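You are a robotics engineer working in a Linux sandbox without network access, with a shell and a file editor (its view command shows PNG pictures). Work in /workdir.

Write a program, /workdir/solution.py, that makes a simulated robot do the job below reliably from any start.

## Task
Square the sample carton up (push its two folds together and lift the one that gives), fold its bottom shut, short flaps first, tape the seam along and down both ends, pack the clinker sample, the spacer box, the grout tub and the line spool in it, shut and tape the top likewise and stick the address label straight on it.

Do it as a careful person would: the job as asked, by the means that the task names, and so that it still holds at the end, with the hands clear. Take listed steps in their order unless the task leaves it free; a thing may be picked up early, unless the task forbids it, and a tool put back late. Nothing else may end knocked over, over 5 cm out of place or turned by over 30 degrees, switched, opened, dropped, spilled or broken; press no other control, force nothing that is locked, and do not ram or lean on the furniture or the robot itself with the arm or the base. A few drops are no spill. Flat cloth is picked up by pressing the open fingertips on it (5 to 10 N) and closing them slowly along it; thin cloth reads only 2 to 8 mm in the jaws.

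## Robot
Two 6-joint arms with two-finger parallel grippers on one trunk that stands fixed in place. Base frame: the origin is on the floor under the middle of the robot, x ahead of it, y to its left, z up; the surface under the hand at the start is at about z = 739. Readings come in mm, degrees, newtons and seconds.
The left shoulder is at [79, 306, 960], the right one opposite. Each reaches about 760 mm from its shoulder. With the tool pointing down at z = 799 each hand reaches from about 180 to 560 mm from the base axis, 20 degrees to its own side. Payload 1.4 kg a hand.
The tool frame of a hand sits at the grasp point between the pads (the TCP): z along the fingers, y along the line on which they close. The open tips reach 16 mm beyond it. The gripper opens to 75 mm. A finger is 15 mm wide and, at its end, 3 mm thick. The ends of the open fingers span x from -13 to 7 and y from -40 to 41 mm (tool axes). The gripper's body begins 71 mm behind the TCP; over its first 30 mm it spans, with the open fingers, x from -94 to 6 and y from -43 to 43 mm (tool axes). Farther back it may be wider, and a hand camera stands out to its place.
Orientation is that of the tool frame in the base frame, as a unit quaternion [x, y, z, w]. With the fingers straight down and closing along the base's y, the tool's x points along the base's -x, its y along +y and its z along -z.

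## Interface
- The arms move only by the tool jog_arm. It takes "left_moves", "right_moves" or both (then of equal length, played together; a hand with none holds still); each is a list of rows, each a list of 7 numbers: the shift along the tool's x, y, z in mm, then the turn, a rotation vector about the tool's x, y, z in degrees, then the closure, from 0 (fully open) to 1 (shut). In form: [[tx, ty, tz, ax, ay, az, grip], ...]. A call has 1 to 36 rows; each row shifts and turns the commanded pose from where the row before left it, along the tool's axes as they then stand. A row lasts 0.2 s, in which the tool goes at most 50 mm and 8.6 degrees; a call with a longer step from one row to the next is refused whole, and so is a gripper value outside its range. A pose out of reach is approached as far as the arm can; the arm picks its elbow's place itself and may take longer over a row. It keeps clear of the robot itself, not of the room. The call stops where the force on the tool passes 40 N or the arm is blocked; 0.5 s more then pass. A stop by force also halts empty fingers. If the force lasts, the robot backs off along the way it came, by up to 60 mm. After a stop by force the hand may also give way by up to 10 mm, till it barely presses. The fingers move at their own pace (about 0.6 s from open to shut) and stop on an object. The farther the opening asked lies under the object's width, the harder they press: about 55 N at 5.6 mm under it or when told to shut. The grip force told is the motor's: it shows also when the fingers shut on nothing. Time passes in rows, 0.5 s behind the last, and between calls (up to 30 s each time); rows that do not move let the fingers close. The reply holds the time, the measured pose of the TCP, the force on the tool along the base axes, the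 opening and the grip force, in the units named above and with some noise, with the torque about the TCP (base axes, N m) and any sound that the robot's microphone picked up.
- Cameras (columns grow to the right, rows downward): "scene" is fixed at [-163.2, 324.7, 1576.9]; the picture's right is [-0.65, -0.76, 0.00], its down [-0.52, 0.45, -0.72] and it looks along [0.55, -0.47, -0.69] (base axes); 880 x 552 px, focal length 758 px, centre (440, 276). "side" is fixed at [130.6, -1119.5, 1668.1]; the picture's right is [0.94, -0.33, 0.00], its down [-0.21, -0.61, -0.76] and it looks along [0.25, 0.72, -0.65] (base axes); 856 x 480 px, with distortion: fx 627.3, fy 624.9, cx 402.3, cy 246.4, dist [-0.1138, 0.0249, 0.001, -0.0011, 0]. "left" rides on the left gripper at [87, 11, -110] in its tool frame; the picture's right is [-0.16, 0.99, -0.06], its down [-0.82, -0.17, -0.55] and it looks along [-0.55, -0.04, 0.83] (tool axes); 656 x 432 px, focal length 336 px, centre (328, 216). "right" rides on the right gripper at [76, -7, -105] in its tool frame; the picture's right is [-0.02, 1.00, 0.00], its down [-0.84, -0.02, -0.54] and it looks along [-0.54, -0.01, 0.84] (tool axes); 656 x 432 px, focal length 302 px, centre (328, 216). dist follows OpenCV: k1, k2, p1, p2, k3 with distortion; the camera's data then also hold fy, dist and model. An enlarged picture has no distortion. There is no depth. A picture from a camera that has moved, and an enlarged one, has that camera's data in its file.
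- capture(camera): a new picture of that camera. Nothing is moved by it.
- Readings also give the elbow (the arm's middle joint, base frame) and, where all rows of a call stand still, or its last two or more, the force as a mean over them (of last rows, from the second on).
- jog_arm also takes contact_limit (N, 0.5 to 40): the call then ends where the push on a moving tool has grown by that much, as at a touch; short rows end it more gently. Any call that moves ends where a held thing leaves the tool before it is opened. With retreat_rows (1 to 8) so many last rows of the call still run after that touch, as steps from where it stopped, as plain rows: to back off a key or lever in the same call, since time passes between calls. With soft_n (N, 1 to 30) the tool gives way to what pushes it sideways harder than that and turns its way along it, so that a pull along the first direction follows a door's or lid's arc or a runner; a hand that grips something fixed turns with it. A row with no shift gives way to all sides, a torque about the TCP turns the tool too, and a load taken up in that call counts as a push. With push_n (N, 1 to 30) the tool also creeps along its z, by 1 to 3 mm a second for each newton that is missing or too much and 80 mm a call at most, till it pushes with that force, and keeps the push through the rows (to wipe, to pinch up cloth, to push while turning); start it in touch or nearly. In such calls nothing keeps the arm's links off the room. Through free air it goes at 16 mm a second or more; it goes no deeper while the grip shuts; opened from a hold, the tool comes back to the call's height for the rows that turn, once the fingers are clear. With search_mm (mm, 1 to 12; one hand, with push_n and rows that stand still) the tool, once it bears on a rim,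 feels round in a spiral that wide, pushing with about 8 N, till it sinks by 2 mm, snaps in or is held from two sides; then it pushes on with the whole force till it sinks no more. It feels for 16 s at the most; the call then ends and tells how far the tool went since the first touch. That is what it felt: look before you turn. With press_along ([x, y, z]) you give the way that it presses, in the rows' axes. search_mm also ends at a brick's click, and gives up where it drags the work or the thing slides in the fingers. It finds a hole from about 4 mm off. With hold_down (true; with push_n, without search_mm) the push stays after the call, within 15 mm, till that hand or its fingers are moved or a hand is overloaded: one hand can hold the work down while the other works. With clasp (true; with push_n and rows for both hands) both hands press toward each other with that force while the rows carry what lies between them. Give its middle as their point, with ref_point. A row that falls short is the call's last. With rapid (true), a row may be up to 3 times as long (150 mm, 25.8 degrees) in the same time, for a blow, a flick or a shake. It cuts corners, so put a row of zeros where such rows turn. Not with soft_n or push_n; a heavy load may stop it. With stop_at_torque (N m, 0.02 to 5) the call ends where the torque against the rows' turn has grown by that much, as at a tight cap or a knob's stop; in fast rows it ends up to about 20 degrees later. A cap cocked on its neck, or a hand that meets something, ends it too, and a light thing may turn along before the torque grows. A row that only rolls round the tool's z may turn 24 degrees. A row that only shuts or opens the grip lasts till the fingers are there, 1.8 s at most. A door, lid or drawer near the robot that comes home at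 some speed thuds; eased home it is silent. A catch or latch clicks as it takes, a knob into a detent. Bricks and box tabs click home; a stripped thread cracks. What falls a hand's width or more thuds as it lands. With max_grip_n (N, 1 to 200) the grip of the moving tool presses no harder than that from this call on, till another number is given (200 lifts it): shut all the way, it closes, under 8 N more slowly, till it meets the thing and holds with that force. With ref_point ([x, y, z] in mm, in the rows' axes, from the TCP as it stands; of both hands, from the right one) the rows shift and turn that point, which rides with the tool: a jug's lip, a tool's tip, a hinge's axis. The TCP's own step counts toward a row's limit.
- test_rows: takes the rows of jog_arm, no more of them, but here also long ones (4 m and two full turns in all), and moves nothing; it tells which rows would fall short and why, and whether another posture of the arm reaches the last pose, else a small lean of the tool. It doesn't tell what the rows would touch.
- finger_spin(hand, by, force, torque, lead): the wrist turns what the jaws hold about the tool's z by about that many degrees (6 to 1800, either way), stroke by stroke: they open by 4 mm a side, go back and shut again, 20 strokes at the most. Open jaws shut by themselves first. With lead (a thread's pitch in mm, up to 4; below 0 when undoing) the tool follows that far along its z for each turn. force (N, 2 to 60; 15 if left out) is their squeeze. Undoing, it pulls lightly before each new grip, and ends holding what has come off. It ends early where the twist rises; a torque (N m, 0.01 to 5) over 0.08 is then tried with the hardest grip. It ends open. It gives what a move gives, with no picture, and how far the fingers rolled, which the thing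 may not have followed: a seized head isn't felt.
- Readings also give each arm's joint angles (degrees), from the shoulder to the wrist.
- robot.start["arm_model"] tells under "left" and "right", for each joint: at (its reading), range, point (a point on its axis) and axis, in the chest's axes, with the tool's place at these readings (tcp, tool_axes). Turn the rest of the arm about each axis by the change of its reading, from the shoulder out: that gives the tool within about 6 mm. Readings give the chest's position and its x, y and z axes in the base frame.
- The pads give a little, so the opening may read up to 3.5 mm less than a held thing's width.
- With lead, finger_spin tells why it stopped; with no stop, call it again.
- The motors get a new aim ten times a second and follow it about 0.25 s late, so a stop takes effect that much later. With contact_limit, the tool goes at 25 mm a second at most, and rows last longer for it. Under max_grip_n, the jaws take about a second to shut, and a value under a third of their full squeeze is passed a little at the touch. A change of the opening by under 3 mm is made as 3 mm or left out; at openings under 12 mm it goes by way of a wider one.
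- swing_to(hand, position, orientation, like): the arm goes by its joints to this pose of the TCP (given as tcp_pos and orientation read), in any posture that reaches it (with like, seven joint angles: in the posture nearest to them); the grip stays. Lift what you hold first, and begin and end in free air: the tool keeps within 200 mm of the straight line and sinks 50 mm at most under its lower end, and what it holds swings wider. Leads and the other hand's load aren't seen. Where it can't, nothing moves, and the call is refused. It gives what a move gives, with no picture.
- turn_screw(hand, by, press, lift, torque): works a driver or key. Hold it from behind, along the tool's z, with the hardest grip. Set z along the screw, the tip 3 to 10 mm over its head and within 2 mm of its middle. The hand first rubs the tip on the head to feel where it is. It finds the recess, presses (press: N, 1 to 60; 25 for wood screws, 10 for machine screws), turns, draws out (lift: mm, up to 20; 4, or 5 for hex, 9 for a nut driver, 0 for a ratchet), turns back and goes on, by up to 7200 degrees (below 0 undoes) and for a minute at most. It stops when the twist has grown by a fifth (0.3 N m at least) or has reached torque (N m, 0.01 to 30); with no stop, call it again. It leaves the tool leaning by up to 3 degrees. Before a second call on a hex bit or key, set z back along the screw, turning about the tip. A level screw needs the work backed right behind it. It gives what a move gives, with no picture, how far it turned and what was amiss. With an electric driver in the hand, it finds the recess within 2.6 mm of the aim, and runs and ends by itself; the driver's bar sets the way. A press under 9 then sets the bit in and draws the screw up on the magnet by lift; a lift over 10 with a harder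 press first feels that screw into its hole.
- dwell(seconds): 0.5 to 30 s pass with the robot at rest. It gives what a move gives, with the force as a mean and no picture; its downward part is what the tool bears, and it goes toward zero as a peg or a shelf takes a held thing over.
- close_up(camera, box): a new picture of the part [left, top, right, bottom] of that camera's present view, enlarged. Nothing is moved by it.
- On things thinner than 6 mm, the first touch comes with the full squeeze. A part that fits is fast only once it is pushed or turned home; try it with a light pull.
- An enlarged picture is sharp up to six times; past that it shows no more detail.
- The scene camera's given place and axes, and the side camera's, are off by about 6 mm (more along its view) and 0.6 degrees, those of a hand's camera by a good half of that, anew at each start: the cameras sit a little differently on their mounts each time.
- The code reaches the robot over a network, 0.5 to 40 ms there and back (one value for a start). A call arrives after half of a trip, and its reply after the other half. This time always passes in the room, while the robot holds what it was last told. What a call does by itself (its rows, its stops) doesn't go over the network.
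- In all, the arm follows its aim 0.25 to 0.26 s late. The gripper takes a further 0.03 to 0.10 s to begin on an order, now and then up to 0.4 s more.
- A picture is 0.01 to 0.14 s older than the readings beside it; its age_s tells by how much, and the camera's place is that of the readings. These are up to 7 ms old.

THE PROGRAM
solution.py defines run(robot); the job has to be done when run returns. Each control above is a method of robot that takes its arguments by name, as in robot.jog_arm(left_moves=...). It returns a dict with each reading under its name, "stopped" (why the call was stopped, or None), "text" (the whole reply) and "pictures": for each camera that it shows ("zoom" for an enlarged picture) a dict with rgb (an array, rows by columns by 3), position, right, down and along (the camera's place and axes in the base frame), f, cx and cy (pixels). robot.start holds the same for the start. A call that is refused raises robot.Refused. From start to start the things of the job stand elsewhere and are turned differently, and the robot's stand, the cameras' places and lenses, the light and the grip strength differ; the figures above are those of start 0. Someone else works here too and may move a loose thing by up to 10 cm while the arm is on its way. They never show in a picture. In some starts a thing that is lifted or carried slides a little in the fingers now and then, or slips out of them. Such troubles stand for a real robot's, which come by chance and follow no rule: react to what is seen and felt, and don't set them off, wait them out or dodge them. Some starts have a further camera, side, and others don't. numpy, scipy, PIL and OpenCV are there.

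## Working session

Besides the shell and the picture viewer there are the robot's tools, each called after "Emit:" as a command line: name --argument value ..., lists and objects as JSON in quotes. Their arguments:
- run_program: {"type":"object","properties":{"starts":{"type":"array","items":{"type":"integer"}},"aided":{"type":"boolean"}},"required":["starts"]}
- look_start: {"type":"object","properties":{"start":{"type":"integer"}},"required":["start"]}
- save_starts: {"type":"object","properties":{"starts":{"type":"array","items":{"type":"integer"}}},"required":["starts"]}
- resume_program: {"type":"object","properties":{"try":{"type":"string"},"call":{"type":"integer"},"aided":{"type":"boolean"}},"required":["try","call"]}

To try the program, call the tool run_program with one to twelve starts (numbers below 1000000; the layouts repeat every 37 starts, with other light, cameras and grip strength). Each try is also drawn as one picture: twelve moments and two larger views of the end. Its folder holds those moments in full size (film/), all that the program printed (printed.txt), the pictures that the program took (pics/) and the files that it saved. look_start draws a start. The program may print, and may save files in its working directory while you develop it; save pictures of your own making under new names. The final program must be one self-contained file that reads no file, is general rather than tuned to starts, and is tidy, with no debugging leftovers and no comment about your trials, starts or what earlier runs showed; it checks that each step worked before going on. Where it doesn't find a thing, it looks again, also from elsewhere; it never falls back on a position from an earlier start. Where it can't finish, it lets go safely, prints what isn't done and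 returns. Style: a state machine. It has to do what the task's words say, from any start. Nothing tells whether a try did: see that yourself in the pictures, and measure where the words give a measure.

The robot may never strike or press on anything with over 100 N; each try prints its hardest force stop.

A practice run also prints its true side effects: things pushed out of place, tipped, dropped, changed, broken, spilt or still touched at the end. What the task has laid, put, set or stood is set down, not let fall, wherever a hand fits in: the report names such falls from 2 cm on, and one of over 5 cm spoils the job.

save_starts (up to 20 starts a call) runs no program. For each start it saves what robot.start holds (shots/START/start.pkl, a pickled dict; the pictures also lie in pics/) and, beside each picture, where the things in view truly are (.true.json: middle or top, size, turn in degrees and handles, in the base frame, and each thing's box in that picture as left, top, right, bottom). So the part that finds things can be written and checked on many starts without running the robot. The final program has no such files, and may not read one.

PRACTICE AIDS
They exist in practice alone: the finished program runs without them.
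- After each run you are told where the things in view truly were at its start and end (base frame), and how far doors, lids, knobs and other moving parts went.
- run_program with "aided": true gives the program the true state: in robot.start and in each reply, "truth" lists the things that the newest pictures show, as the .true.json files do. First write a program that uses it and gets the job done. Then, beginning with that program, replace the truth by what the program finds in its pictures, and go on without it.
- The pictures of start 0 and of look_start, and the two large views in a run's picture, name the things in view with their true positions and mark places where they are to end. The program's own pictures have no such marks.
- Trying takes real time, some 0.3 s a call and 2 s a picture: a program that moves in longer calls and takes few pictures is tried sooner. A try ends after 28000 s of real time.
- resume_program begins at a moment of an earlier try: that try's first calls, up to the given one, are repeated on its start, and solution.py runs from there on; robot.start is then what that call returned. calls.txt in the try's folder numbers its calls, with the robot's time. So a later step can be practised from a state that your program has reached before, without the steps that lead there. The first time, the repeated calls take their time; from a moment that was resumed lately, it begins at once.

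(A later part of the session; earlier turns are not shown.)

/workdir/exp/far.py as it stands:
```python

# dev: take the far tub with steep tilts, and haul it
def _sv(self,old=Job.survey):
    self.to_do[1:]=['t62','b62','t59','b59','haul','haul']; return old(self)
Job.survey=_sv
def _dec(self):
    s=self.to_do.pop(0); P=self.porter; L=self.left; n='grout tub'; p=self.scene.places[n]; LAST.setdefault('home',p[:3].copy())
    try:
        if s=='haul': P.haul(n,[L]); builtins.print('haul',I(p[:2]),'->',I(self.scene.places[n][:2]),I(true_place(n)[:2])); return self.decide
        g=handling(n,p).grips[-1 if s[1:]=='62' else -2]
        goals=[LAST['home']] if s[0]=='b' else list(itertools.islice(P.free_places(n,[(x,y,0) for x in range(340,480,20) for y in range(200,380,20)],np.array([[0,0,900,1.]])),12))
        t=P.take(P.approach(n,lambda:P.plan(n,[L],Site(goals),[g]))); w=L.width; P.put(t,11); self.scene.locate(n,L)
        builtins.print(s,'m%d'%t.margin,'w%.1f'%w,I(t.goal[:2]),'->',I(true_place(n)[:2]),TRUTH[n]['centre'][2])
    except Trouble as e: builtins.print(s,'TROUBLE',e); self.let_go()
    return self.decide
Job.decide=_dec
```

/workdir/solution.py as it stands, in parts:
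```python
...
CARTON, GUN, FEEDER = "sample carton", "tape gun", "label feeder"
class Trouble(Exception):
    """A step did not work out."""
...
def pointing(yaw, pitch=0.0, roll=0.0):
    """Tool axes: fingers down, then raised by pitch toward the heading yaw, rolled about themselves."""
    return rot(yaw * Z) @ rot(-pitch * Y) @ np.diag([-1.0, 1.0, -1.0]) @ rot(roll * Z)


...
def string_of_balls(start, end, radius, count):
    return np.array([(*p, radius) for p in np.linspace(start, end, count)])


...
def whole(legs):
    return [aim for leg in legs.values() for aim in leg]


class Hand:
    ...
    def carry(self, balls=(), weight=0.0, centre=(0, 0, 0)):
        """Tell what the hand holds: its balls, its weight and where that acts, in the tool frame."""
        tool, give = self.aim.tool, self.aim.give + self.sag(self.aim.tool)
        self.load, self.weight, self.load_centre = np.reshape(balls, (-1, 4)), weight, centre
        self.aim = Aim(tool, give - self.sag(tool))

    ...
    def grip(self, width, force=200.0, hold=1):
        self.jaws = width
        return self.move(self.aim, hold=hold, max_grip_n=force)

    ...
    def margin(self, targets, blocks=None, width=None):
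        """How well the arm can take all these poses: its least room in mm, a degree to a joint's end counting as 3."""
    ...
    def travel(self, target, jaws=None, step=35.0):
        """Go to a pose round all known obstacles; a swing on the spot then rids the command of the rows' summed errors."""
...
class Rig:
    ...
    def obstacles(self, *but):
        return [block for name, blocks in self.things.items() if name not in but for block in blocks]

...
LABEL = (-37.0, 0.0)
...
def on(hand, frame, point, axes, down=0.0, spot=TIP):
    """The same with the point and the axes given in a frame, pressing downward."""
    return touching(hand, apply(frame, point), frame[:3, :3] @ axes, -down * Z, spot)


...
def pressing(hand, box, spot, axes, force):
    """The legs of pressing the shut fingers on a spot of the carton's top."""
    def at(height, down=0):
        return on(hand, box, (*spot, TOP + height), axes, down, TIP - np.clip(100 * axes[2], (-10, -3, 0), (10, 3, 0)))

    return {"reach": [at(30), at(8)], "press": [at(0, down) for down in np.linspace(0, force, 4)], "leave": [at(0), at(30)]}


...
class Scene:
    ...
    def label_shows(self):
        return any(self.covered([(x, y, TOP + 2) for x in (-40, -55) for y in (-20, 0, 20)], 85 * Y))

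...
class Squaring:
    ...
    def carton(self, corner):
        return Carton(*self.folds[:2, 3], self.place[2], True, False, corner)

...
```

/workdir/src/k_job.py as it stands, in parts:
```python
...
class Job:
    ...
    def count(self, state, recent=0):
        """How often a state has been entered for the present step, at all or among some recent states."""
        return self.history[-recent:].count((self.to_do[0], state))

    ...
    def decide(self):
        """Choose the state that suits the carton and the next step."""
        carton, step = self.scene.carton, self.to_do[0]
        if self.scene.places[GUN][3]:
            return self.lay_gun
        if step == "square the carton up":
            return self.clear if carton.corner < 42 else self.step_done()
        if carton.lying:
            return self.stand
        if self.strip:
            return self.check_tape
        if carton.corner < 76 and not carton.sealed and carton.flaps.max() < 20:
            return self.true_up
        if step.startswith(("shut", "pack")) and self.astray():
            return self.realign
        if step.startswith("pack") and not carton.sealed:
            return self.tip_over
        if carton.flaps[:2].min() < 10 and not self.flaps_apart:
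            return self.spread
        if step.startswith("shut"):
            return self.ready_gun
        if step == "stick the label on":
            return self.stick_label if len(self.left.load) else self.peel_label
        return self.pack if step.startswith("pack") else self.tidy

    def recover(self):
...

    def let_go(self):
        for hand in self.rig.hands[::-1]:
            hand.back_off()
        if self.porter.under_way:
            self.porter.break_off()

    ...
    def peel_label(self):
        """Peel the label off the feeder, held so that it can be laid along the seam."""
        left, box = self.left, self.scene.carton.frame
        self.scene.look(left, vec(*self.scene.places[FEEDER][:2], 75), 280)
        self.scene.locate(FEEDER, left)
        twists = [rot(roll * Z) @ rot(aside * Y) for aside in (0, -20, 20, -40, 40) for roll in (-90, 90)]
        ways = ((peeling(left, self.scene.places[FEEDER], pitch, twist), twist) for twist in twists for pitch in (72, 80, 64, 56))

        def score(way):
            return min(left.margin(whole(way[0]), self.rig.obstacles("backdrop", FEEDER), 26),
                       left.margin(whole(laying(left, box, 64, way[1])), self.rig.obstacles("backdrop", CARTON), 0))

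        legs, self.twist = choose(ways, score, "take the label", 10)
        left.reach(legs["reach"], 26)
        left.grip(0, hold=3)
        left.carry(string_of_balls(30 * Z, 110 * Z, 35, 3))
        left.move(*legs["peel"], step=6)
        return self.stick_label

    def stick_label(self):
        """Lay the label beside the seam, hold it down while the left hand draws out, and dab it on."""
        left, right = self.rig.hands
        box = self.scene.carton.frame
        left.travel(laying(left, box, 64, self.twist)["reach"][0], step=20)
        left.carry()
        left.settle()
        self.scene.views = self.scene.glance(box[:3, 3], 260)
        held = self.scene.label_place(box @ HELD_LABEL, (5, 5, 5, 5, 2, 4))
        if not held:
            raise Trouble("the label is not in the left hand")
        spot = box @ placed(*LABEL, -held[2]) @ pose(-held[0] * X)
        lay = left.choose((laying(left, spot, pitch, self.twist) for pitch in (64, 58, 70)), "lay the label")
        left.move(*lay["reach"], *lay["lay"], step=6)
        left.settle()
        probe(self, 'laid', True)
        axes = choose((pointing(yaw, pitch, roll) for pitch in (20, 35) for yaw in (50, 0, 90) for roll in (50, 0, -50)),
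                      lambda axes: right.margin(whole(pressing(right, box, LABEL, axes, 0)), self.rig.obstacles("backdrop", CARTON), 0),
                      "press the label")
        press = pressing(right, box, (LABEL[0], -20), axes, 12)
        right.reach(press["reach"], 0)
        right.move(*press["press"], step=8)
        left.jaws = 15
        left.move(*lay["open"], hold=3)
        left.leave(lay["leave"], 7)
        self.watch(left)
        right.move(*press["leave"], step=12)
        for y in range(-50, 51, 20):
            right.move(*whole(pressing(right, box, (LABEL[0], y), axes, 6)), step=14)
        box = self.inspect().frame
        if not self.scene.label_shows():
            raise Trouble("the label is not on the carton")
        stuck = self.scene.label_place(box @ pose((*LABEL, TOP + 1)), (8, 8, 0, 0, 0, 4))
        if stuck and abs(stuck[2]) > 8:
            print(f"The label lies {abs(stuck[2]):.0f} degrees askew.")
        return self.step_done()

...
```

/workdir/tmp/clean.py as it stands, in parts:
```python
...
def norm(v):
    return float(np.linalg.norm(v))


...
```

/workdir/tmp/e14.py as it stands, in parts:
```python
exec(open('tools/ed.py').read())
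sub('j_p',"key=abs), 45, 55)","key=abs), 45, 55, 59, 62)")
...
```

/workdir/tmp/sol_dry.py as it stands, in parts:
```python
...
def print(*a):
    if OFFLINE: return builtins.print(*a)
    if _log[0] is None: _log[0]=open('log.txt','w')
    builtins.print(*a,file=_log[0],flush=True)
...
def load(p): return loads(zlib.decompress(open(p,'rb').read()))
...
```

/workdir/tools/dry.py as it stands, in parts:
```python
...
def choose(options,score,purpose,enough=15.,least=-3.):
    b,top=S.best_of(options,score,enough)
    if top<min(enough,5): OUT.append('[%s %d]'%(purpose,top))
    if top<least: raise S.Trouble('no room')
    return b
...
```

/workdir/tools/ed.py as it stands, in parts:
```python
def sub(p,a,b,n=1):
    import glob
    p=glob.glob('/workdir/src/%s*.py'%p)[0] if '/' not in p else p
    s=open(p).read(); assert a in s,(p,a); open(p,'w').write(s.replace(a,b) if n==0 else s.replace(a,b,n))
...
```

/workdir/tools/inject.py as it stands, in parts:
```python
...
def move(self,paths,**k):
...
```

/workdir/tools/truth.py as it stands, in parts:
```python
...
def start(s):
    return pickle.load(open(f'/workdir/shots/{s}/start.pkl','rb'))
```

View /workdir/tmp/m321.png

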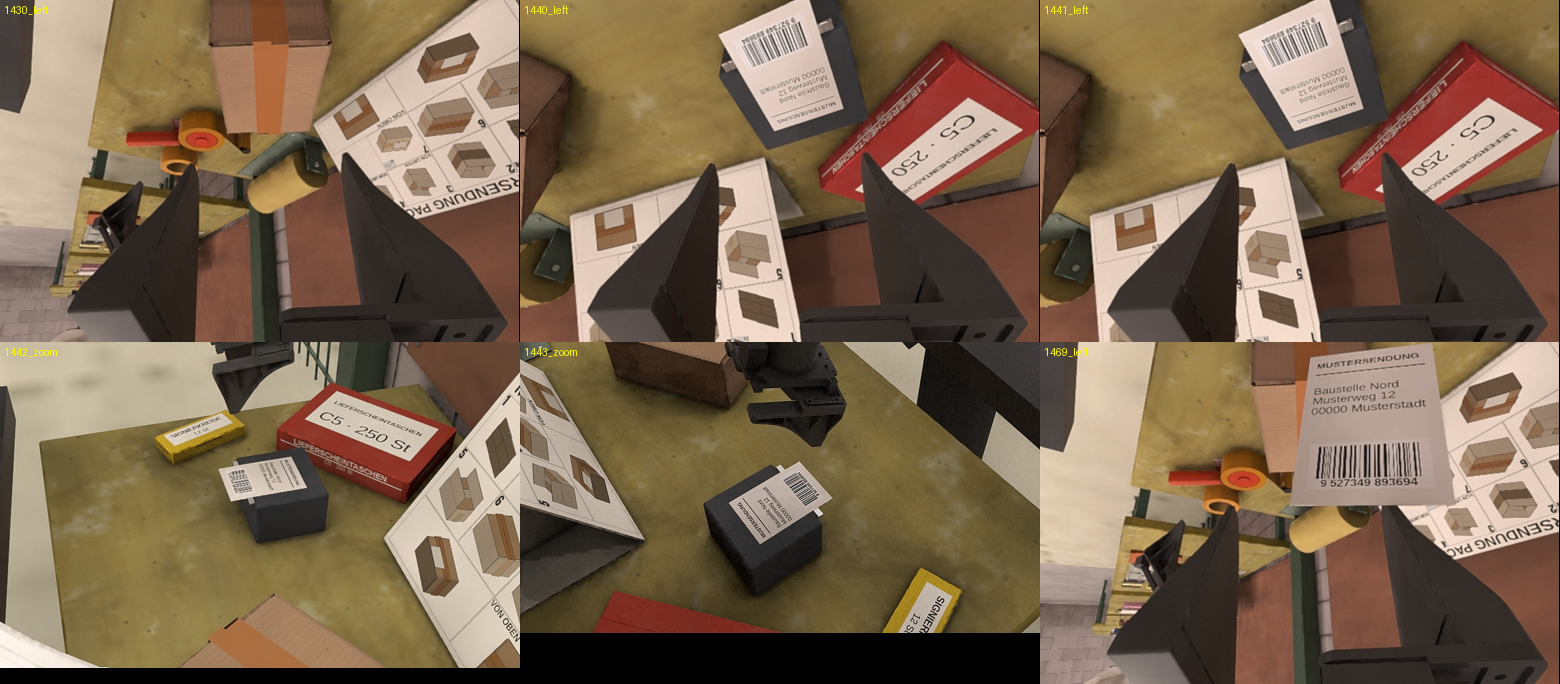

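```bash
cd /workdir; cat exp/dev.py exp/job.py | cut -c1-240; sed -n 1068,1078p solution.py; sed -n 1,60p tmp/far.py | cut -c1-220
```

```text
# ---- dev harness
np.set_printoptions(precision=1, suppress=True, linewidth=200)
import pickle, builtins, os, time, sys, io, zlib, base64
OFFLINE=os.path.exists('tools/mk.sh')
_log=[None]; CALL0=0; STATE=None
def print(*a):
    if OFFLINE: return builtins.print(*a)
    if _log[0] is None: _log[0]=open('log.txt','w')
    builtins.print(*a,file=_log[0],flush=True)
def I(v): return '('+' '.join(str(int(round(x))) for x in v)+')'
class _P(pickle.Pickler):
    def persistent_id(s,o):
        if isinstance(o,type) or callable(o):
            n=getattr(o,'__name__',None)
            if n in globals() and globals()[n] is o and getattr(o,'__module__',None)==__name__: return n
class _U(pickle.Unpickler):
    def persistent_load(s,n): return globals()[n]
def dumps(o): b=io.BytesIO(); _P(b).dump(o); return b.getvalue()
def loads(b): return _U(io.BytesIO(b)).load()
def save(n,o):
    if not OFFLINE: open(n+'.pkl','wb').write(zlib.compress(dumps(o),1))
def load(p): return loads(zlib.decompress(open(p,'rb').read()))
TRUTH={}
_call=Rig.call
def call(self,c,**k):
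    r=_call(self,c,**k)
    for t in r.get('truth',[]): TRUTH[t['name']]=t
    self.last=r.get('truth',[]); self.heard=getattr(self,'heard','')+str(r.get('heard','')).replace('rip','r').replace(', ','')
    for key,v in r.items():
        if 'leant' in key or 'out of reach' in key: print('   >> #',self.robot._n+CALL0-1,key,v)
    return r
Rig.call=call
def guarded(f):
    def run(robot):
        try: f(robot)
        except Exception as e:
            if OFFLINE: raise
            import traceback; print('>'.join(f.name for f in traceback.extract_tb(e.__traceback__) if f.name not in('run','_','<lambda>')) if isinstance(e,Trouble) else ''.join(traceback.format_exc().splitlines(True)[-9:]))
    return run
def overlay(v,blocks,size=330,pad=1.25,others=()):
    P=np.vstack([apply(b.frame,edge_marks(b,7)[0]*b.half) for b in blocks]); u=v.project(P); ok=u[:,0]>-999
    if not ok.any(): return np.zeros((size,size,3),np.uint8)
    w=np.clip(u[ok],0,v.rgb.shape[1::-1]); c=(w.min(0)+w.max(0))/2; r=max(20,(w.max(0)-w.min(0)).max()/2*pad); k=size/2/r
    im=cv2.warpAffine(v.rgb,np.array([[k,0,size/2-k*c[0]],[0,k,size/2-k*c[1]]]),(size,size))
    for p in u[in_sight(v,P,[*blocks,*others])]: cv2.circle(im,tuple(np.rint((p-c)*k+size/2).astype(int).tolist()),1,(0,255,255),-1)
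    return im
def sheet(ims,name,cols=4):
    ims=list(ims); ims+=[ims[0]*0]*(-len(ims)%cols); cv2.imwrite(name,np.vstack([np.hstack(ims[i:i+cols]) for i in range(0,len(ims),cols)])[...,::-1])

# ---- dev logging
STOP=None; STRICT=False; GAUGE=[np.eye(4)]; LAST={}; NPIC=[0]
def oracle(T):
    P={k[14:]:v for k,v in T.items() if k.startswith('sample carton ')}
    th=[P[k]['now'] if k!='back wall' else 180-P[k]['now'] for k in P if k.endswith('wall')]
    th=th[0] if th else LAST.get('th',90); LAST['th']=th
    d=vec(sin(th),-cos(th),0); n=vec(cos(th),sin(th),0)
    W={'left':(110*Y+2*n,-n),'right':(-110*Y-2*n,n),'front':(-80*d-2*X,X),'back':(80*d+2*X,-X)}
    m,w=[],[]
    if 'sample carton' in T: m+=[W['front'][0]]; w+=[T['sample carton']['centre']]
    for k,v in P.items():
        k=k.split()
        if k[0]=='inside': continue
        c,inw=W[k[0]]
        if k[1]=='wall': m+=[c,c+60*Z]; w+=[v['centre'],np.array(v['centre'])+60*np.array(v['axis'])]
        else:
            e=Z if k[1]=='bottom' else -Z; pv=c+e*(46.5 if k[0] in SIDES else 50.5); f=v['now']
            m+=[pv,pv+40*(e*cos(f)+inw*sin(f)),pv+60*np.cross(e,inw)]; w+=[v['pivot'],v['centre'],np.array(v['pivot'])+60*np.array(v['axis'])]
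    if len(m)<3: return None,th,{}
    m,w=np.array(m),np.array(w,float); A=Rotation.align_vectors(w-w.mean(0),m-m.mean(0))[0].as_matrix()
    return GAUGE[0]@pose(w.mean(0)-A@m.mean(0),A),th,{k[:-5]:v['now'] for k,v in P.items() if k.endswith('flap')}
def true_place(n):
    t=TRUTH.get({'tape gun':'red tape gun','spare roll':'spare tape roll','label feeder':'address label'}.get(n,n))
    if t is None: return np.zeros(3)
    p=vec(*t['centre']); yaw=t['yaw']
    if n=='tape gun': p=np.array(t['handles'][0])+rot(yaw*Z)@vec(128,24,0)
    if n in('sample carton','label feeder'): yaw+=90
    return vec(*apply(GAUGE[0],p)[:2],yaw+heading(GAUGE[0][:3,0]))
def fresh(job):
    for k in [k for k in TRUTH if k.startswith('sample carton')]: del TRUTH[k]
def true_carton(job):
    B,th,F=oracle(TRUTH)
    if B is None: return None,'unseen'
    c=job.scene.carton; names=[w+' bottom' for w in ('left','right','front','back')]
    if c.sealed: B=B@pose(axes=rot(180*Y)); names=[w+' top' for w in ('left','right','back','front')]
    D=inverse(c.frame)@B
    return B,f"d{I(D[:3,3])}{I(turn_of(D))} W{th:.0f} F "+' '.join('%.0f'%F[n] if n in F else '?' for n in names)
def probe(job,tag,pic=False):
    if OFFLINE or not TRUTH: return
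    rig=job.rig; fresh(job); v=rig.close_ups(job.scene.carton.frame[:3,3],230) if pic else rig.see('scene'); B,s=true_carton(job)
    if pic: shot(tag,[cv2.resize(w.rgb,(400,400*w.rgb.shape[0]//w.rgb.shape[1])) for w in v][:1])
    c=job.scene.carton.frame if B is None else B
    H=[f"{h.side[0].upper()}{I(apply(inverse(c)@h.tool,TIP))}f{I(h.force@c[:3,:3])}w{h.width:.1f}" for h in rig.hands if norm(h.tool[:3,3]-c[:3,3])<290]
    if job.porter.under_way and job.porter.under_way.name==GUN:
        G=inverse(c)@rig.right.tool@inverse(shifted(LAST.get('grip',WORKING_GRIP),-29*Z)); H=H[:1]+['roller'+I(apply(G,ROLLER)),'lean %.0f'%atan2(-G[1,0],-G[2,0]),'f'+I(rig.right.force@c[:3,:3])]
    if s==LAST.get('s'): s=''
    else: LAST['s']=s
    print(' ',rig.robot._n,tag,s,*H,rig.heard[LAST.get('h',0):]); LAST['h']=len(rig.heard)
def shot(tag,ims):
    NPIC[0]+=1; sheet(ims,'p%02d_%s.png'%(NPIC[0],tag),len(ims))
def wrap_method(cls,name):
    def deco(f):
        old=getattr(cls,name); new=functools.wraps(old)(lambda *a,**k:f(old,*a,**k)); setattr(cls,name,new)
    return deco
@wrap_method(Scene,'track')
def _(old,self,*a,**k):
    fresh(JOB); ok=old(self,*a,**k); c=self.carton
    print(' ',self.rig.robot._n,'track',I(c.place),'W%.0f'%c.corner,I(c.flaps),'q%.2f'%self.quality,'| true',true_carton(JOB)[1] if TRUTH else '')
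    shot('track',[overlay(v,c.blocks(),260) for v in self.views]); save('p%02d'%NPIC[0],dict(views=self.views,carton=c,truth=dict(TRUTH),gauge=GAUGE[0],things=self.rig.things))
    return ok
@wrap_method(Scene,'find')
def _(old,self,name,views,*a):
    first=name not in self.places; was=self.places.get(name); ok=old(self,name,views,*a)
    if (not first or not ok) and not(len(a)>1 and (not ok or norm(self.places[name][:2]-was[:2])<9)):
        e=self.places[name][:3]-true_place(name) if TRUTH and ok else np.zeros(3); e[2]=wrap(e[2],180)*(len(KINDS[name].yaws)>1)
        print(' ',self.rig.robot._n,'find',name,I(self.places.get(name,[])[:3]),'q%.2f'%self.quality,'err',I(e))
        if not ok or norm(e)>5: NPIC[0]+=1; save('f%02d'%NPIC[0],dict(views=views,name=name,places=self.places,edge=self.edge,things=self.rig.things,truth=dict(TRUTH),gauge=GAUGE[0]))
    return ok
@wrap_method(Porter,'put')
def _(old,self,t,*a):
    old(self,t,*a)
    if t.site.floor and TRUTH and not OFFLINE:
        TRUTH.pop(t.name,0); self.rig.see(t.hand.side); u=TRUTH.get(t.name); c=self.scene.carton
        print('  put',t.name,'m%d'%t.margin,u and I(apply(inverse(c.frame)@GAUGE[0],u['centre']))+' yaw %d'%wrap(u['yaw']-c.place[2]+90,180))
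class Halt(Exception): pass
def staged(name):
    @wrap_method(Job,name)
    def _(old,self):
        if name==STOP or (name+'2'==STOP and self.scene.carton.sealed): raise Halt
        print(self.rig.robot._n,name.upper())
        try: out=old(self)
        except Trouble as t:
            import traceback; print('  at','>'.join(f.name for f in traceback.extract_tb(t.__traceback__) if f.name not in('run','_','<lambda>','move','<genexpr>')))
            if OFFLINE or STRICT: print(t); raise Halt(t)
            if self.scene.carton: probe(self,'trouble',True)
            raise
        if name=='survey' and TRUTH and not OFFLINE:
            N=[n for n in (*LOADS,CARTON,FEEDER,'spare roll') if n in self.scene.places and (n!='spare roll' or 'spare tape roll' in TRUTH)]
            a=np.array([[*true_place(n)[:2],0] for n in N]); b=np.array([[*self.scene.places[n][:2],0] for n in N]); a0,b0=a-a.mean(0),b-b.mean(0)
            A=rot(atan2(np.cross(a0,b0)[:,2].sum(),(a0*b0).sum())*Z); GAUGE[0]=pose(b.mean(0)-A@a.mean(0)-TRUTH['spacer box']['foot_top_z'][0]*Z,A)
            print('  gauge',I(b.mean(0)-a.mean(0)),'%.1f'%heading(A[:,0]),'resid %.1f'%np.abs(a0@A.T-b0).max(),'W',self.work_place,list(self.rig.fixed))
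        return out
for _n in 'check_tape true_up spread recover realign hold_shut survey clear draw square stand ready_gun fold_short fold_long tape lay_gun tip_over pack peel_label stick_label tidy'.split():
    if hasattr(Job,_n): staged(_n)
def run(robot):
    global JOB
    JOB=Job(robot)
    try: JOB.run()
    except Halt as h:
        if OFFLINE and h.args: raise h.args[0]

_tr=[None]
@wrap_method(Rig,'jog')
def _(old,self,rows,options):
    try: return old(self,rows,options)
    finally:
        if not OFFLINE:
            if _tr[0] is None: _tr[0]=open('trace.txt','w')
            f=sys._getframe(); N=[]
            while f: N+=[f.f_code.co_name]*(f.f_code.co_name not in('_','<lambda>','run','move','<module>')); f=f.f_back
            s=''; T={t['name']:t for t in self.last}; c=JOB.scene.carton; B=np.eye(4)
            if c is not None:
                B=c.frame
                if any(k.startswith('sample carton') for k in T):
                    fresh(JOB); TRUTH.update(T); s=true_carton(JOB)[1]
            H=[f"{h.side[0].upper()}{I(apply(inverse(B)@h.tool,TIP))}e{I((h.tool-p[-1][1].tool)[:3,3]@B[:3,:3])}f{I(h.force@B[:3,:3])}w{h.width:.1f}" for h,p in rows.items()]
            builtins.print(self.robot._n-1,'<'.join(N[:2]),*H,s,self.heard[LAST.get('t',0):],'|',*[I(h.joints)+I(h.model.solve(p[-1][0])[0]) for h,p in rows.items()],file=_tr[0],flush=True); LAST['t']=len(self.heard)
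def seen_slip(porter,name,slip,q,views,blocks,hand,grip):
    t=TRUTH.get({'tape gun':'red tape gun'}.get(name,name)); s=''; LAST['grip']=grip@pose(slip[:3],rot(slip[3:]))
    if t: s=I(apply(grip@inverse(hand.tool)@GAUGE[0],t['centre']))+''.join(I(apply(grip@inverse(hand.tool)@GAUGE[0],h)) for h in t.get('handles',[]))
    print('  slip',name,I(slip),'q%.2f'%q,'true centre',s); shot('slip',[overlay(v,blocks,260) for v in views])
@wrap_method(Scene,'tape_shows')
def _(old,self):
    if OFFLINE: return True,True
    if sys._getframe(2).f_code.co_name=='read_flaps': return old(self)
    f=lambda c:'-' if c is None else str(min(9,int(c*40)))
    print('  tape',*(''.join(f(self.contrast((0,y,z),45*X,np.sign(y)*Y)) for z in range(45,-20,-5)) for y in (END+3,-END-3)),old(self)); return old(self)

def seen_label(scene,expected,miss,q,blocks):
    t=TRUTH.get('address label'); s=t and I(apply(inverse(expected)@GAUGE[0],t['centre']))+' yaw %d tilt %s'%(wrap(t['yaw']+heading(GAUGE[0][:3,0])-scene.carton.place[2],180),t.get('tilt'))
    print('  label',I(miss),'q%.2f'%q,'true',s); shot('label',[overlay(v,blocks,260) for v in scene.views])
def seen_push(job,excess):
    if OFFLINE or not TRUTH or not STOP: return
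    fresh(job); job.rig.see('scene'); builtins.print('  push f%.0f W%.1f x%.0f'%(norm(job.right.force[:2]),oracle(TRUTH)[1],excess),file=_tr[0],flush=True)


def feeder(x, y, yaw):
    """The label feeder, by the middle of its label; x points from the label's free end into the feeder."""
    return [Block(placed(x, y, yaw, 75), (115, 77, 1), "white"),
            Block(placed(x, y, yaw, 37) @ pose(30 * X), (109, 118, 74), "dark")]


def bench_edge(x, y, yaw):
    return [Block(placed(x, y, yaw), (1, 900, 1))]

import sys,glob,pickle,itertools,time; sys.path[:0]=['/workdir/tools','/workdir']
a=sys.argv[1:]; sys.argv=sys.argv[:1]
import dry; from dry import S,Rb,LAY,OUT; import numpy as np
def setup(k,name,xy,wp=None):
    dry.K=k; dry.HELD.clear(); OUT.clear(); job=S.JOB=S.Job(Rb(k)); job.survey()
    job.scene.note(name,(*xy,*job.scene.places[name][2:])); c=S.Carton(*job.work_place,False,True); job.scene.note_carton(c); job.scene.expect({S.FRONT:-8,S.BACK:-8}); job.flaps_apart=True
    job.to_do=['pack the '+name,'x']; job.inspect(); return job
if __name__=='__main__':
    name='grout tub'; job=setup(17,name,(691,-22)); P=job.porter; print(job.work_place,S.I(job.scene.places[S.FEEDER]),S.I(LAY[17]['edge']))
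    here=job.scene.places[name]; how=S.handling(name,here)
    for h in job.rig.hands:
        print(h.side,'foot',S.I(S.apply(h.chain.base,h.chain.foot)),[(round(S.atan2(g[0,2],-g[2,2])),round(P.pick_up(h,name,g,here)[2])) for g in how.grips[-6:]])
    old=S.Hand.reach
    def reach(self,T,j): print('reach',self.side,[S.I(S.as_aim(t).tool[:3,3])+S.I(self.chain.solve(S.as_aim(t).tool)[0]) for t in T]); old(self,T,j)
    S.Hand.reach=reach; om=S.Hand.move
    def mv(self,*T,**k):
        if k.get('hold')==2 and len(T)>4: print('draw',*[S.I(t.tool[:3,3])+'j3=%d'%self.chain.solve(t.tool)[0][2]+'c%d'%self.margin([t],self.rig.obstacles('bench','backdrop',name),0) for t in T])
        return om(self,*T,**k)
    S.Hand.move=mv; P.haul(name,job.rig.hands); print(OUT)
```

```bash
cd /workdir && grep -n "^class Chain" -A105 solution.py | cut -c1-170; grep -n "^def choose" -A18 solution.py; for r in runs/097_start247 runs/094_start25; do grep -n -i -A14 "peel_label" $r/printed.txt | head -24 | cut -c1-200; ls $r; done
```

```text
151:class Chain:
152-    """Kinematics of one arm: a turntable, three parallel pitch joints, a wrist yaw and a roll."""
153-
154-    USED = [0, 1, 3, 4, 5, 6]
155-    STIFFNESS = vec(78, 75, 75, 9.5, 9.5, 9.5)
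156-    MASS = vec(0, 1.47, 0.98, 0.47, 0.4, 0.7)
157-
158-    def __init__(self, model, chest):
159-        self.base = np.eye(4)
160-        self.at = np.array(model["at"])[self.USED]
161-        self.range = np.array(model["range"])[self.USED]
162-        self.point = np.array(model["point"])[self.USED] + chest
163-        self.axis = unit(np.array(model["axis"])[self.USED])
164-        self.tool = pose(np.array(model["tcp"]) + chest,
165-                         Rotation.from_matrix(np.array(model["tool_axes"]).T).as_matrix())
166-        upright = vec(0, 0, 90, 90, 90, 0)
167-        links = self.links(upright)
168-        self.tool = links[-1] @ self.tool
169-        self.point = np.array([apply(link, p) for link, p in zip(links, self.point)])
170-        self.axis = np.array([link[:3, :3] @ a for link, a in zip(links, self.axis)])
171-        self.at = upright
172-        self.foot = self.point[0]
173-        wrist = vec(self.point[5][0], self.foot[1], self.point[4][2])
174-        self.wrist_in_tool = apply(inverse(self.tool), wrist)
175-        self.wrist_drop = self.point[3][2] - wrist[2]
176-        upper, fore = self.point[2] - self.point[1], self.point[3] - self.point[2]
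177-        self.upper, self.fore = norm(upper), norm(fore)
178-        self.fore_lean = atan2(fore[0], fore[2])
179-        self.sense = np.sign([self.axis[0][2], self.axis[4][0], self.axis[5][2]])
180-        self.centre = np.array([self.foot, self.point[1] + upper / 2, self.point[2] + fore / 2,
181-                                wrist + vec(30, 0, 15), wrist, apply(self.tool, (-36, 0, -95))])
182-
183-    def links(self, joints):
184-        """The motion of each link from the reference posture, for one posture or a stack of them."""
185-        change = np.radians(np.asarray(joints) - self.at)
186-        out, total = [], self.base
187-        for k, (point, axis) in enumerate(zip(self.point, self.axis)):
188-            twist = np.zeros((4, 4))
189-            twist[:3, :3] = [[0, -axis[2], axis[1]], [axis[2], 0, -axis[0]], [-axis[1], axis[0], 0]]
190-            twist[:3, 3] = -twist[:3, :3] @ point
191-            angle = change[..., k, None, None]
192-            total = total @ (np.eye(4) + np.sin(angle) * twist + (1 - np.cos(angle)) * (twist @ twist))
193-            out.append(total)
194-        return out
195-
196-    def forward(self, joints):
197-        return self.links(joints)[-1] @ self.tool
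198-
199-    def outreach(self, joints):
200-        """How far the wrist is ahead of the turntable's axis, for one posture or a stack of them."""
201-        links = self.links(joints)
202-        return (np.linalg.inv(links[0]) @ links[5] @ self.tool @ (*self.wrist_in_tool, 1))[..., 0] - self.foot[0]
203-
204-    def skeleton(self, joints):
205-        """The joints' axes, a point on each and the links' centres of mass."""
206-        links = np.array(self.links(joints))
207-        turned = [np.einsum("kij,kj->ki", links[:, :3, :3], v) for v in (self.axis, self.point, self.centre)]
208-        return turned[0], turned[1] + links[:, :3, 3], turned[2] + links[:, :3, 3]
209-
210-    def droop(self, joints):
211-        """Degrees by which the arm's own weight turns each joint beyond its reading, through flex and play."""
212-        axes, points, centres = self.skeleton(joints)
213-        outward = np.triu(np.tile(self.MASS, (6, 1)))
214-        torques = np.cross(outward @ centres - outward.sum(1, keepdims=True) * points, axes)[:, 2] * 0.00981
215-        return vec(0, 0.05, 0.05, 0.3, 0.3, 0.3) * torques + vec(0, 0, 0, 0.13, 0.13, 0.13) * np.tanh(torques / 0.05)
216-
217-    def give(self, joints, point, force):
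218-        """Degrees by which the soft joints stay behind their command while a point of the hand exerts a force."""
219-        axes, points, _ = self.skeleton(joints)
220-        return np.degrees(np.cross(axes, point - points) @ force / 1000 / self.STIFFNESS)
221-
222-    def solve(self, tool):
223-        """Joint angles for a tool pose, and the degrees left to the nearest limit (below 0: out of reach)."""
224-        tool = inverse(self.base) @ tool
225-        wrist = apply(tool, self.wrist_in_tool)
226-        yaw = heading(wrist - self.foot)
227-        c, s = cos(yaw), sin(yaw)
228-        m = np.array([[c, s, 0], [-s, c, 0], [0, 0, 1]]) @ tool[:3, :3] @ self.tool[:3, :3].T
229-        side = math.degrees(math.asin(max(-1.0, min(1.0, -m[1, 2]))))
230-        pitch, roll = atan2(m[0, 2], m[2, 2]), atan2(m[1, 0], m[1, 1])
231-        out = math.hypot(*(wrist - self.foot)[:2]) - (self.point[1][0] - self.foot[0]) + self.wrist_drop * sin(pitch)
232-        up = wrist[2] - self.point[1][2] + self.wrist_drop * cos(pitch)
233-        span = math.hypot(out, up)
234-        beyond = max(0.0, span - self.upper - self.fore)
235-        bend = (span ** 2 - self.upper ** 2 - self.fore ** 2) / (2 * self.upper * self.fore)
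236-        bend = math.degrees(math.acos(max(-1.0, min(1.0, bend))))
237-        shoulder = atan2(out, up) - atan2(self.fore * sin(bend), self.upper + self.fore * cos(bend))
238-        elbow = bend - self.fore_lean
239-        joints = self.at + vec(yaw * self.sense[0], shoulder, elbow, pitch - shoulder - elbow,
240-                               side * self.sense[1], roll * self.sense[2])
241-        spare = min((joints - self.range[:, 0]).min(), (self.range[:, 1] - joints).min(), bend - 12 - beyond)
242-        return joints, float(spare)
243-
244-    def balls(self, joints, hand):
245-        """The hand's balls (given in the tool frame), the wrist and the arm as balls in the base frame."""
246-        links = self.links(joints)
247-        motor = apply(self.tool, self.wrist_in_tool) + 60 * X
248-        parts = [(links[5] @ self.tool, hand),
249-                 (links[3], string_of_balls(motor, self.point[3], 30, 3)),
250-                 (links[2], string_of_balls(self.point[3], self.point[2] + (10, -36, 62), 33, 8)),
251-                 (links[1], string_of_balls(self.point[2], (self.point[1] + self.point[2]) / 2, 45, 3))]
252-        return np.concatenate([carried(link, balls) for link, balls in parts], axis=-2)
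253-
254-
255-def string_of_balls(start, end, radius, count):
256-    return np.array([(*p, radius) for p in np.linspace(start, end, count)])
48:def choose(options, score, purpose, enough=15.0, least=-3.0):
49-    best, top = best_of(options, score, enough)
50-    if top < least:
51-        raise Trouble(f"there is no room to {purpose}")
52-    return best
53-
54-
55-# ---------------------------------------------------------------- geometry
56-
57-def vec(*values):
58-    return np.array(values, float)
59-
60-
61-def norm(v):
62-    return float(np.linalg.norm(v))
63-
64-
65-def unit(v):
66-    v = np.asarray(v, float)
calls.txt
film
film.png
log.txt
p01.pkl
p01_track.png
p02.pkl
p02_track.png
p03.pkl
p03_track.png
p04.pkl
p04_track.png
p05.pkl
p05_track.png
p06.pkl
p06_track.png
p07.pkl
p07_track.png
p08.pkl
p08_track.png
p09.pkl
p09_track.png
p10.pkl
p10_track.png
p11_slip.png
p12_slip.png
p13.pkl
p13_track.png
p14.pkl
p14_track.png
p15.pkl
p15_track.png
p16.pkl
p16_track.png
p17.pkl
p17_track.png
p18.pkl
p18_track.png
p19.pkl
p19_track.png
p20.pkl
p20_track.png
p21.pkl
p21_track.png
p22.pkl
p22_track.png
p23.pkl
p23_track.png
p24.pkl
p24_track.png
p25.pkl
p25_track.png
p26.pkl
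p26_track.png
p27.pkl
p27_track.png
p28.pkl
p28_track.png
p29.pkl
p29_track.png
p30_slip.png
p31_slip.png
p32.pkl
p32_track.png
p33_label.png
p34.pkl
p34_track.png
p35_label.png
pics
printed.txt
solution.py
trace.txt
calls.txt
film
film.png
log.txt
p01_trouble.png
p02.pkl
p02_track.png
p03.pkl
p03_track.png
p04.pkl
p04_track.png
p05.pkl
p05_track.png
p06.pkl
p06_track.png
p07.pkl
p07_track.png
p08.pkl
p08_track.png
p09.pkl
p09_track.png
p10.pkl
p10_track.png
p11.pkl
p11_track.png
p12.pkl
p12_track.png
p13_slip.png
p14.pkl
p14_track.png
p15.pkl
p15_track.png
p16.pkl
p16_track.png
p17.pkl
p17_track.png
p18.pkl
p18_track.png
p19.pkl
p19_track.png
p20.pkl
p20_track.png
p21.pkl
p21_track.png
p22.pkl
p22_track.png
p23.pkl
p23_track.png
p24.pkl
p24_track.png
p25.pkl
p25_track.png
p26.pkl
p26_track.png
p27.pkl
p27_track.png
p28.pkl
p28_track.png
p29.pkl
p29_track.png
p30.pkl
p30_track.png
p31_slip.png
p32.pkl
p32_track.png
p33_label.png
p34_laid.png
p35.pkl
p35_track.png
p36_label.png
pics
printed.txt
solution.py
trace.txt
```

```bash
cd /workdir && grep -H "peel_label" runs/097_start247/trace.txt runs/094_start25/trace.txt | cut -c1-190; python3 - <<'E'
import glob,re,numpy as np
rows=[]
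for f in sorted(glob.glob('runs/*/trace.txt')):
    L=open(f).read().splitlines()
    for i,l in enumerate(L):
        if 'grip<peel_label' in l:
            F=lambda s:np.linalg.norm([float(x) for x in re.search(r'f\(([^)]*)\)',s).group(1).split()])
            j=re.search(r'\| \(([^)]*)\)',l)
            rows.append((max(F(l),F(L[i-1])),f.split('/')[1],L[i-1].split()[1][:6],round(F(L[i-1])),round(F(l)),re.search(r'e(\([^)]*\))',l).group(1),re.search(r'w([\d.-]+)',l).group(1),j and j.group(1)))
rows.sort(reverse=True); print(len(rows),np.percentile([r[0] for r in rows],[10,50,90]))
for r in rows[:14]: print(*r[1:])
E
python3 - <<'E'
import pickle,glob
s=pickle.load(open(sorted(glob.glob('/workdir/shots/25/start.pkl'))[0],'rb')); print(s['arm_model']['left']['range'])
E
```

```text
runs/097_start247/trace.txt:1402 <genexpr><peel_label L(250 310 160)e(-1 1 0)f(1 0 0)w0.0   | (15 4 139 -26 106 101)(15 3 138 -26 106 100)
runs/094_start25/trace.txt:1480 <genexpr><peel_label L(246 306 160)e(1 0 0)f(0 0 0)w0.0 d(2 0 -1)(0 0 -1) W92 F 90 90 90 90  | (15 3 139 -26 106 100)(15 3 139 -26 106 100)
[[-148.0, 173.0], [-88.0, 118.0], [0.0, 0.0], [2.0, 175.0], [-88.0, 88.0], [2.0, 178.0], [-118.0, 118.0]]Traceback (most recent call last):
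  File "<stdin>", line 10, in <module>
    return _quantile_unchecked(
        a, q, axis, out, overwrite_input, method, keepdims, weights)
    return _ureduce(a,
                    func=_quantile_ureduce_func,
    ...<5 lines>...
                    overwrite_input=overwrite_input,
                    method=method)
    r = func(a, **kwargs)
    result = _quantile(arr,
                       quantiles=q,
    ...<2 lines>...
                       out=out,
                       weights=wgt)
    slices_having_nans = np.isnan(arr[-1, ...])
                                  ~~~^^^^^^^^^
IndexError: index -1 is out of bounds for axis 0 with size 0
```

```bash
cd /workdir && grep -h -B5 "peel_label" runs/097_start247/trace.txt runs/094_start25/trace.txt | cut -c1-190; python3 - <<'E'
import glob,re,numpy as np
rows=[]
for f in sorted(glob.glob('runs/*/trace.txt')):
    L=open(f).read().splitlines()
    for i,l in enumerate(L):
        if '<peel_label' in l and '<grip' in L[i-1]:
            i-=1; l=L[i]
            F=lambda s:np.linalg.norm([float(x) for x in re.search(r'\)f\(([^)]*)\)',s).group(1).split()])
            j=re.search(r'\| \(([^)]*)\)',l)
            rows.append((max(F(l),F(L[i-1])),f.split('/')[1],L[i-1].split()[1][-6:],round(F(L[i-1])),round(F(l)),re.search(r'\)e(\([^)]*\))',l).group(1),re.search(r'\)w([\d.-]+)',l).group(1),j and j.group(1)))
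rows.sort(reverse=True); print(len(rows),np.percentile([r[0] for r in rows],[10,50,90]))
for r in rows[:14]: print(*r[1:])
E
```

```text
1387 <genexpr><look L(234 327 158)e(-1 1 -2)f(-1 0 0)w74.6   | (13 34 63 66 88 1)(13 34 63 66 88 1)
1393 <genexpr><travel L(91 223 43)e(0 0 0)f(0 -1 0)w25.7   | (37 24 142 -50 103 54)(37 24 142 -50 103 55)
1395 <genexpr><travel L(183 350 42)e(-1 1 -1)f(0 0 -2)w25.7   | (23 25 162 -69 114 105)(22 25 162 -69 113 105)
1398 <genexpr><reach L(222 326 21)e(0 0 0)f(-1 0 1)w25.7   | (18 35 152 -70 109 102)(18 35 152 -70 109 102)
1400 <genexpr><grip L(224 325 32)e(2 -2 11)f(-2 2 3)w0.0   | (18 34 152 -72 109 102)(18 35 152 -70 109 102)
1402 <genexpr><peel_label L(250 310 160)e(-1 1 0)f(1 0 0)w0.0   | (15 4 139 -26 106 101)(15 3 138 -26 106 100)
--
1465 <genexpr><look L(220 323 158)e(-1 1 -1)f(0 1 0)w74.9 d(2 0 -1)(0 0 -1) W92 F 90 90 90 90  | (14 32 66 65 88 2)(14 32 66 65 88 2)
1471 <genexpr><travel L(87 220 42)e(0 0 -1)f(1 -1 -1)w25.8 d(1 0 -1)(0 0 -1) W92 F 90 90 90 90  | (37 24 143 -51 102 54)(37 23 143 -51 102 54)
1473 <genexpr><travel L(178 347 42)e(0 1 -1)f(0 0 3)w25.8 d(2 0 -1)(0 0 -1) W92 F ? 90 90 90  | (22 24 162 -70 112 104)(22 24 163 -70 112 104)
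1476 <genexpr><reach L(215 323 20)e(-1 0 0)f(0 1 0)w25.8 d(2 0 -1)(0 0 -1) W92 F ? 90 90 90  | (18 34 153 -71 108 102)(17 35 152 -71 108 101)
1478 <genexpr><grip L(218 321 31)e(1 -1 10)f(-2 1 2)w0.0 d(2 0 -1)(0 0 -1) W92 F ? 90 90 90  | (17 34 153 -73 108 101)(17 35 152 -71 108 101)
1480 <genexpr><peel_label L(246 306 160)e(1 0 0)f(0 0 0)w0.0 d(2 0 -1)(0 0 -1) W92 F 90 90 90 90  | (15 3 139 -26 106 100)(15 3 139 -26 106 100)
94 [1.73205081 2.44948974 3.74165739]
090_start0 <reach 1 6 (0 0 4) 0.2 45 53 131 -85 134 104
099_start248 <reach 1 5 (0 -4 10) 0.1 40 30 162 -72 129 -68
092_start28 <reach 2 5 (0 -2 8) 0.1 32 53 115 -58 119 98
090_start9 <reach 1 5 (1 -2 10) 0.0 24 35 152 -74 116 106
095_start188 <reach 4 2 (1 -4 14) 0.0 38 48 94 -11 120 109
099_start254 <reach 2 4 (0 0 3) 0.1 46 56 120 -69 141 102
097_start247 <reach 1 4 (2 -2 11) 0.0 18 34 152 -72 109 102
095_start194 <reach 2 4 (1 -2 9) 0.2 23 35 152 -73 116 106
095_start186 <reach 2 4 (0 -1 8) 0.1 3 47 142 -80 87 95
099_start242 <reach 3 4 (2 -3 13) 0.0 29 54 86 -16 108 101
097_start252 <reach 3 4 (0 -1 6) 0.0 42 47 131 -68 123 106
092_start26 <reach 2 4 (2 -1 10) 0.4 39 30 161 -71 130 -68
099_start257 <reach 1 3 (1 -1 6) 0.3 24 44 140 -75 112 96
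097_start245 <reach 1 3 (-1 0 6) 0.1 25 42 138 -73 118 103
```

```bash
cd /workdir && cat tools/ed.py; cat tools/inject.py | cut -c1-220; grep -n "label" tools/dry.py | cut -c1-200; grep -n "^def pressing" -A10 solution.py; nproc
cat > tmp/e15.py <<'E'
exec(open('tools/ed.py').read())
sub('k_','''        if step == "stick the label on":
            return self.stick_label if len(self.left.load) else self.peel_label
''','''        if step == "stick the label on":
            laid = self.count(self.stick_label) and self.scene.label_shows()
            return self.stick_label if len(self.left.load) else self.dab_label if laid else self.peel_label
''')
sub('k_','''    def let_go(self):
        for hand''','''    def let_go(self):
        """Free the hands, but for a label in the jaws: it would stay on a finger."""
        if self.to_do[:1] == ["stick the label on"] and self.left.jaws == 0:
            self.left.carry(LABEL_BALLS)
        for hand''')
sub('k_','''        left.grip(0, hold=3)
        left.carry(string_of_balls(30 * Z, 110 * Z, 35, 3))
''','''        try:
            left.grip(0, hold=3)
        except Trouble:
            left.grip(0, hold=3)    # a stop by force halts the fingers, and the label may stick to one already
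        left.carry(LABEL_BALLS)
''')
sub('k_','''hold it down while the left hand draws out, and dab it on."""''','''and hold it down while the left hand draws out."""''')
sub('k_','''        if not held:
            raise Trouble("the label is not''','''        if not held:
            left.grip(26)
            raise Trouble("the label is not''')
sub('k_','''        axes = choose((pointing(yaw, pitch, roll) for pitch in (20, 35) for yaw in (50, 0, 90) for roll in (50, 0, -50)),
                      lambda axes: right.margin(whole(pressing(right, box, LABEL, axes, 0)), self.rig.obstacles("backdrop", CARTON), 0),
                      "press the label")
        press = pressing(right, box, (LABEL[0], -20), axes, 12)
''','''        press = pressing(right, box, (LABEL[0], -20), self.label_finger(), 12)
''')
sub('k_','''        for y in range(-50, 51, 20):
            right.move(*whole(pressing(right, box, (LABEL[0], y), axes, 6)), step=14)
''','''        return self.dab_label

    def label_finger(self):
        """The axes with which the right hand presses on the label."""
        right, box, blocks = self.right, self.scene.carton.frame, self.rig.obstacles("backdrop", CARTON)
        return choose((pointing(yaw, pitch, roll) for pitch in (20, 35) for yaw in (50, 0, 90) for roll in (50, 0, -50)),
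                      lambda axes: right.margin(whole(pressing(right, box, LABEL, axes, 0)), blocks, 0), "press the label")

    def dab_label(self):
        """Dab the label on from end to end, and see that it lies straight."""
        right, box, axes = self.right, self.scene.carton.frame, self.label_finger()
        dabs = [whole(pressing(right, box, (LABEL[0], y), axes, 6)) for y in range(-50, 51, 20)]
        if right.jaws > 0:
            right.travel(dabs[0][0], 0)
        for dab in dabs:
            right.move(*dab, step=14)
''')
E
grep -n "HELD_LABEL =" src/*.py; grep -n "def peel_label" -A62 src/k_job.py | grep -n "probe\|seen_"
```

```text
def sub(p,a,b,n=1):
    import glob
    p=glob.glob('/workdir/src/%s*.py'%p)[0] if '/' not in p else p
    s=open(p).read(); assert a in s,(p,a); open(p,'w').write(s.replace(a,b) if n==0 else s.replace(a,b,n))
def between(p,a,b,new):
    import glob
    p=glob.glob('/workdir/src/%s*.py'%p)[0] if '/' not in p else p
    s=open(p).read(); i=s.index(a); j=s.index(b,i+1) if b else len(s); open(p,'w').write(s[:i]+new+s[j:])
# fault injection in the dry run: inject.py every [from_step] layouts... ; forks at moves and runs recover() there
import sys,os; sys.path[:0]=['/workdir/tools','/workdir']
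a=sys.argv[1:]; sys.argv=sys.argv[:1]
import dry,time,traceback; from dry import S
EVERY=int(a[0]); WHEN=a[1].split(','); N=[0]; CHILD=[False]; DONE=[0]
S.Scene.read_flaps=lambda s:None; old=S.Rig.move
def move(self,paths,**k):
    out=old(self,paths,**k); job=S.JOB
    if CHILD[0] or not job.to_do or job.to_do[0].startswith('find') or not any(w in job.to_do[0] or w=='all' for w in WHEN): return out
    N[0]+=1
    if N[0]%EVERY: return out
    sys.stdout.flush(); DONE[0]+=1
    if os.fork(): os.wait(); return out
    CHILD[0]=True; where='>'.join(f.name for f in traceback.extract_stack() if f.name not in('one','run','_','<lambda>','move','<module>','ap','take'))
    pos=''.join(S.I(h.tool[:3,3]) for h in job.rig.hands); t0=time.time()
    lost=job.porter.under_way and DONE[0]%3
    if lost: dry.HELD.clear(); h=job.porter.under_way.hand; dry.HELD[h.side]=0; h.width=0
    for n in range(2):
        try: job.recover(); break
        except (S.Halt,S.Trouble) as e: print(' ',dry.K,N[0],n,where,pos,'lost'*bool(lost),'FAIL',e,'%.0fs'%(time.time()-t0))
        except Exception as e: print("  CRASH",where,repr(e)[:80]); break
    else: n=9
    if n==0 and time.time()-t0>12: print(' ',dry.K,N[0],where,pos,'slow %.0fs'%(time.time()-t0))
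S.Rig.move=move
for k in a[2:]:
    N[0]=int(k); DONE[0]=0; print(dry.one(int(k))[:200],'| faults',DONE[0],flush=True)
14:        if name=='crayon pack' and p[1]<LAY[K]['label feeder'][1]+120: return False
1304:def pressing(hand, box, spot, axes, force):
1305-    """The legs of pressing the shut fingers on a spot of the carton's top."""
1306-    def at(height, down=0):
1307-        return on(hand, box, (*spot, TOP + height), axes, down, TIP - np.clip(100 * axes[2], (-10, -3, 0), (10, 3, 0)))
1308-
1309-    return {"reach": [at(30), at(8)], "press": [at(0, down) for down in np.linspace(0, force, 4)], "leave": [at(0), at(30)]}
1310-
1311-
1312-def taping(hand, box, grip, skew, drag=0.4):
1313-    """The legs of rolling the gun up the right wall, along the seam and down the left wall, and of tipping its blade in.
1314-
2
src/h_poses.py:9:HELD_LABEL = pose((LABEL[0], 9, TOP + 74), rot(40 * X))
35:695-        probe(self, 'laid', True)
```

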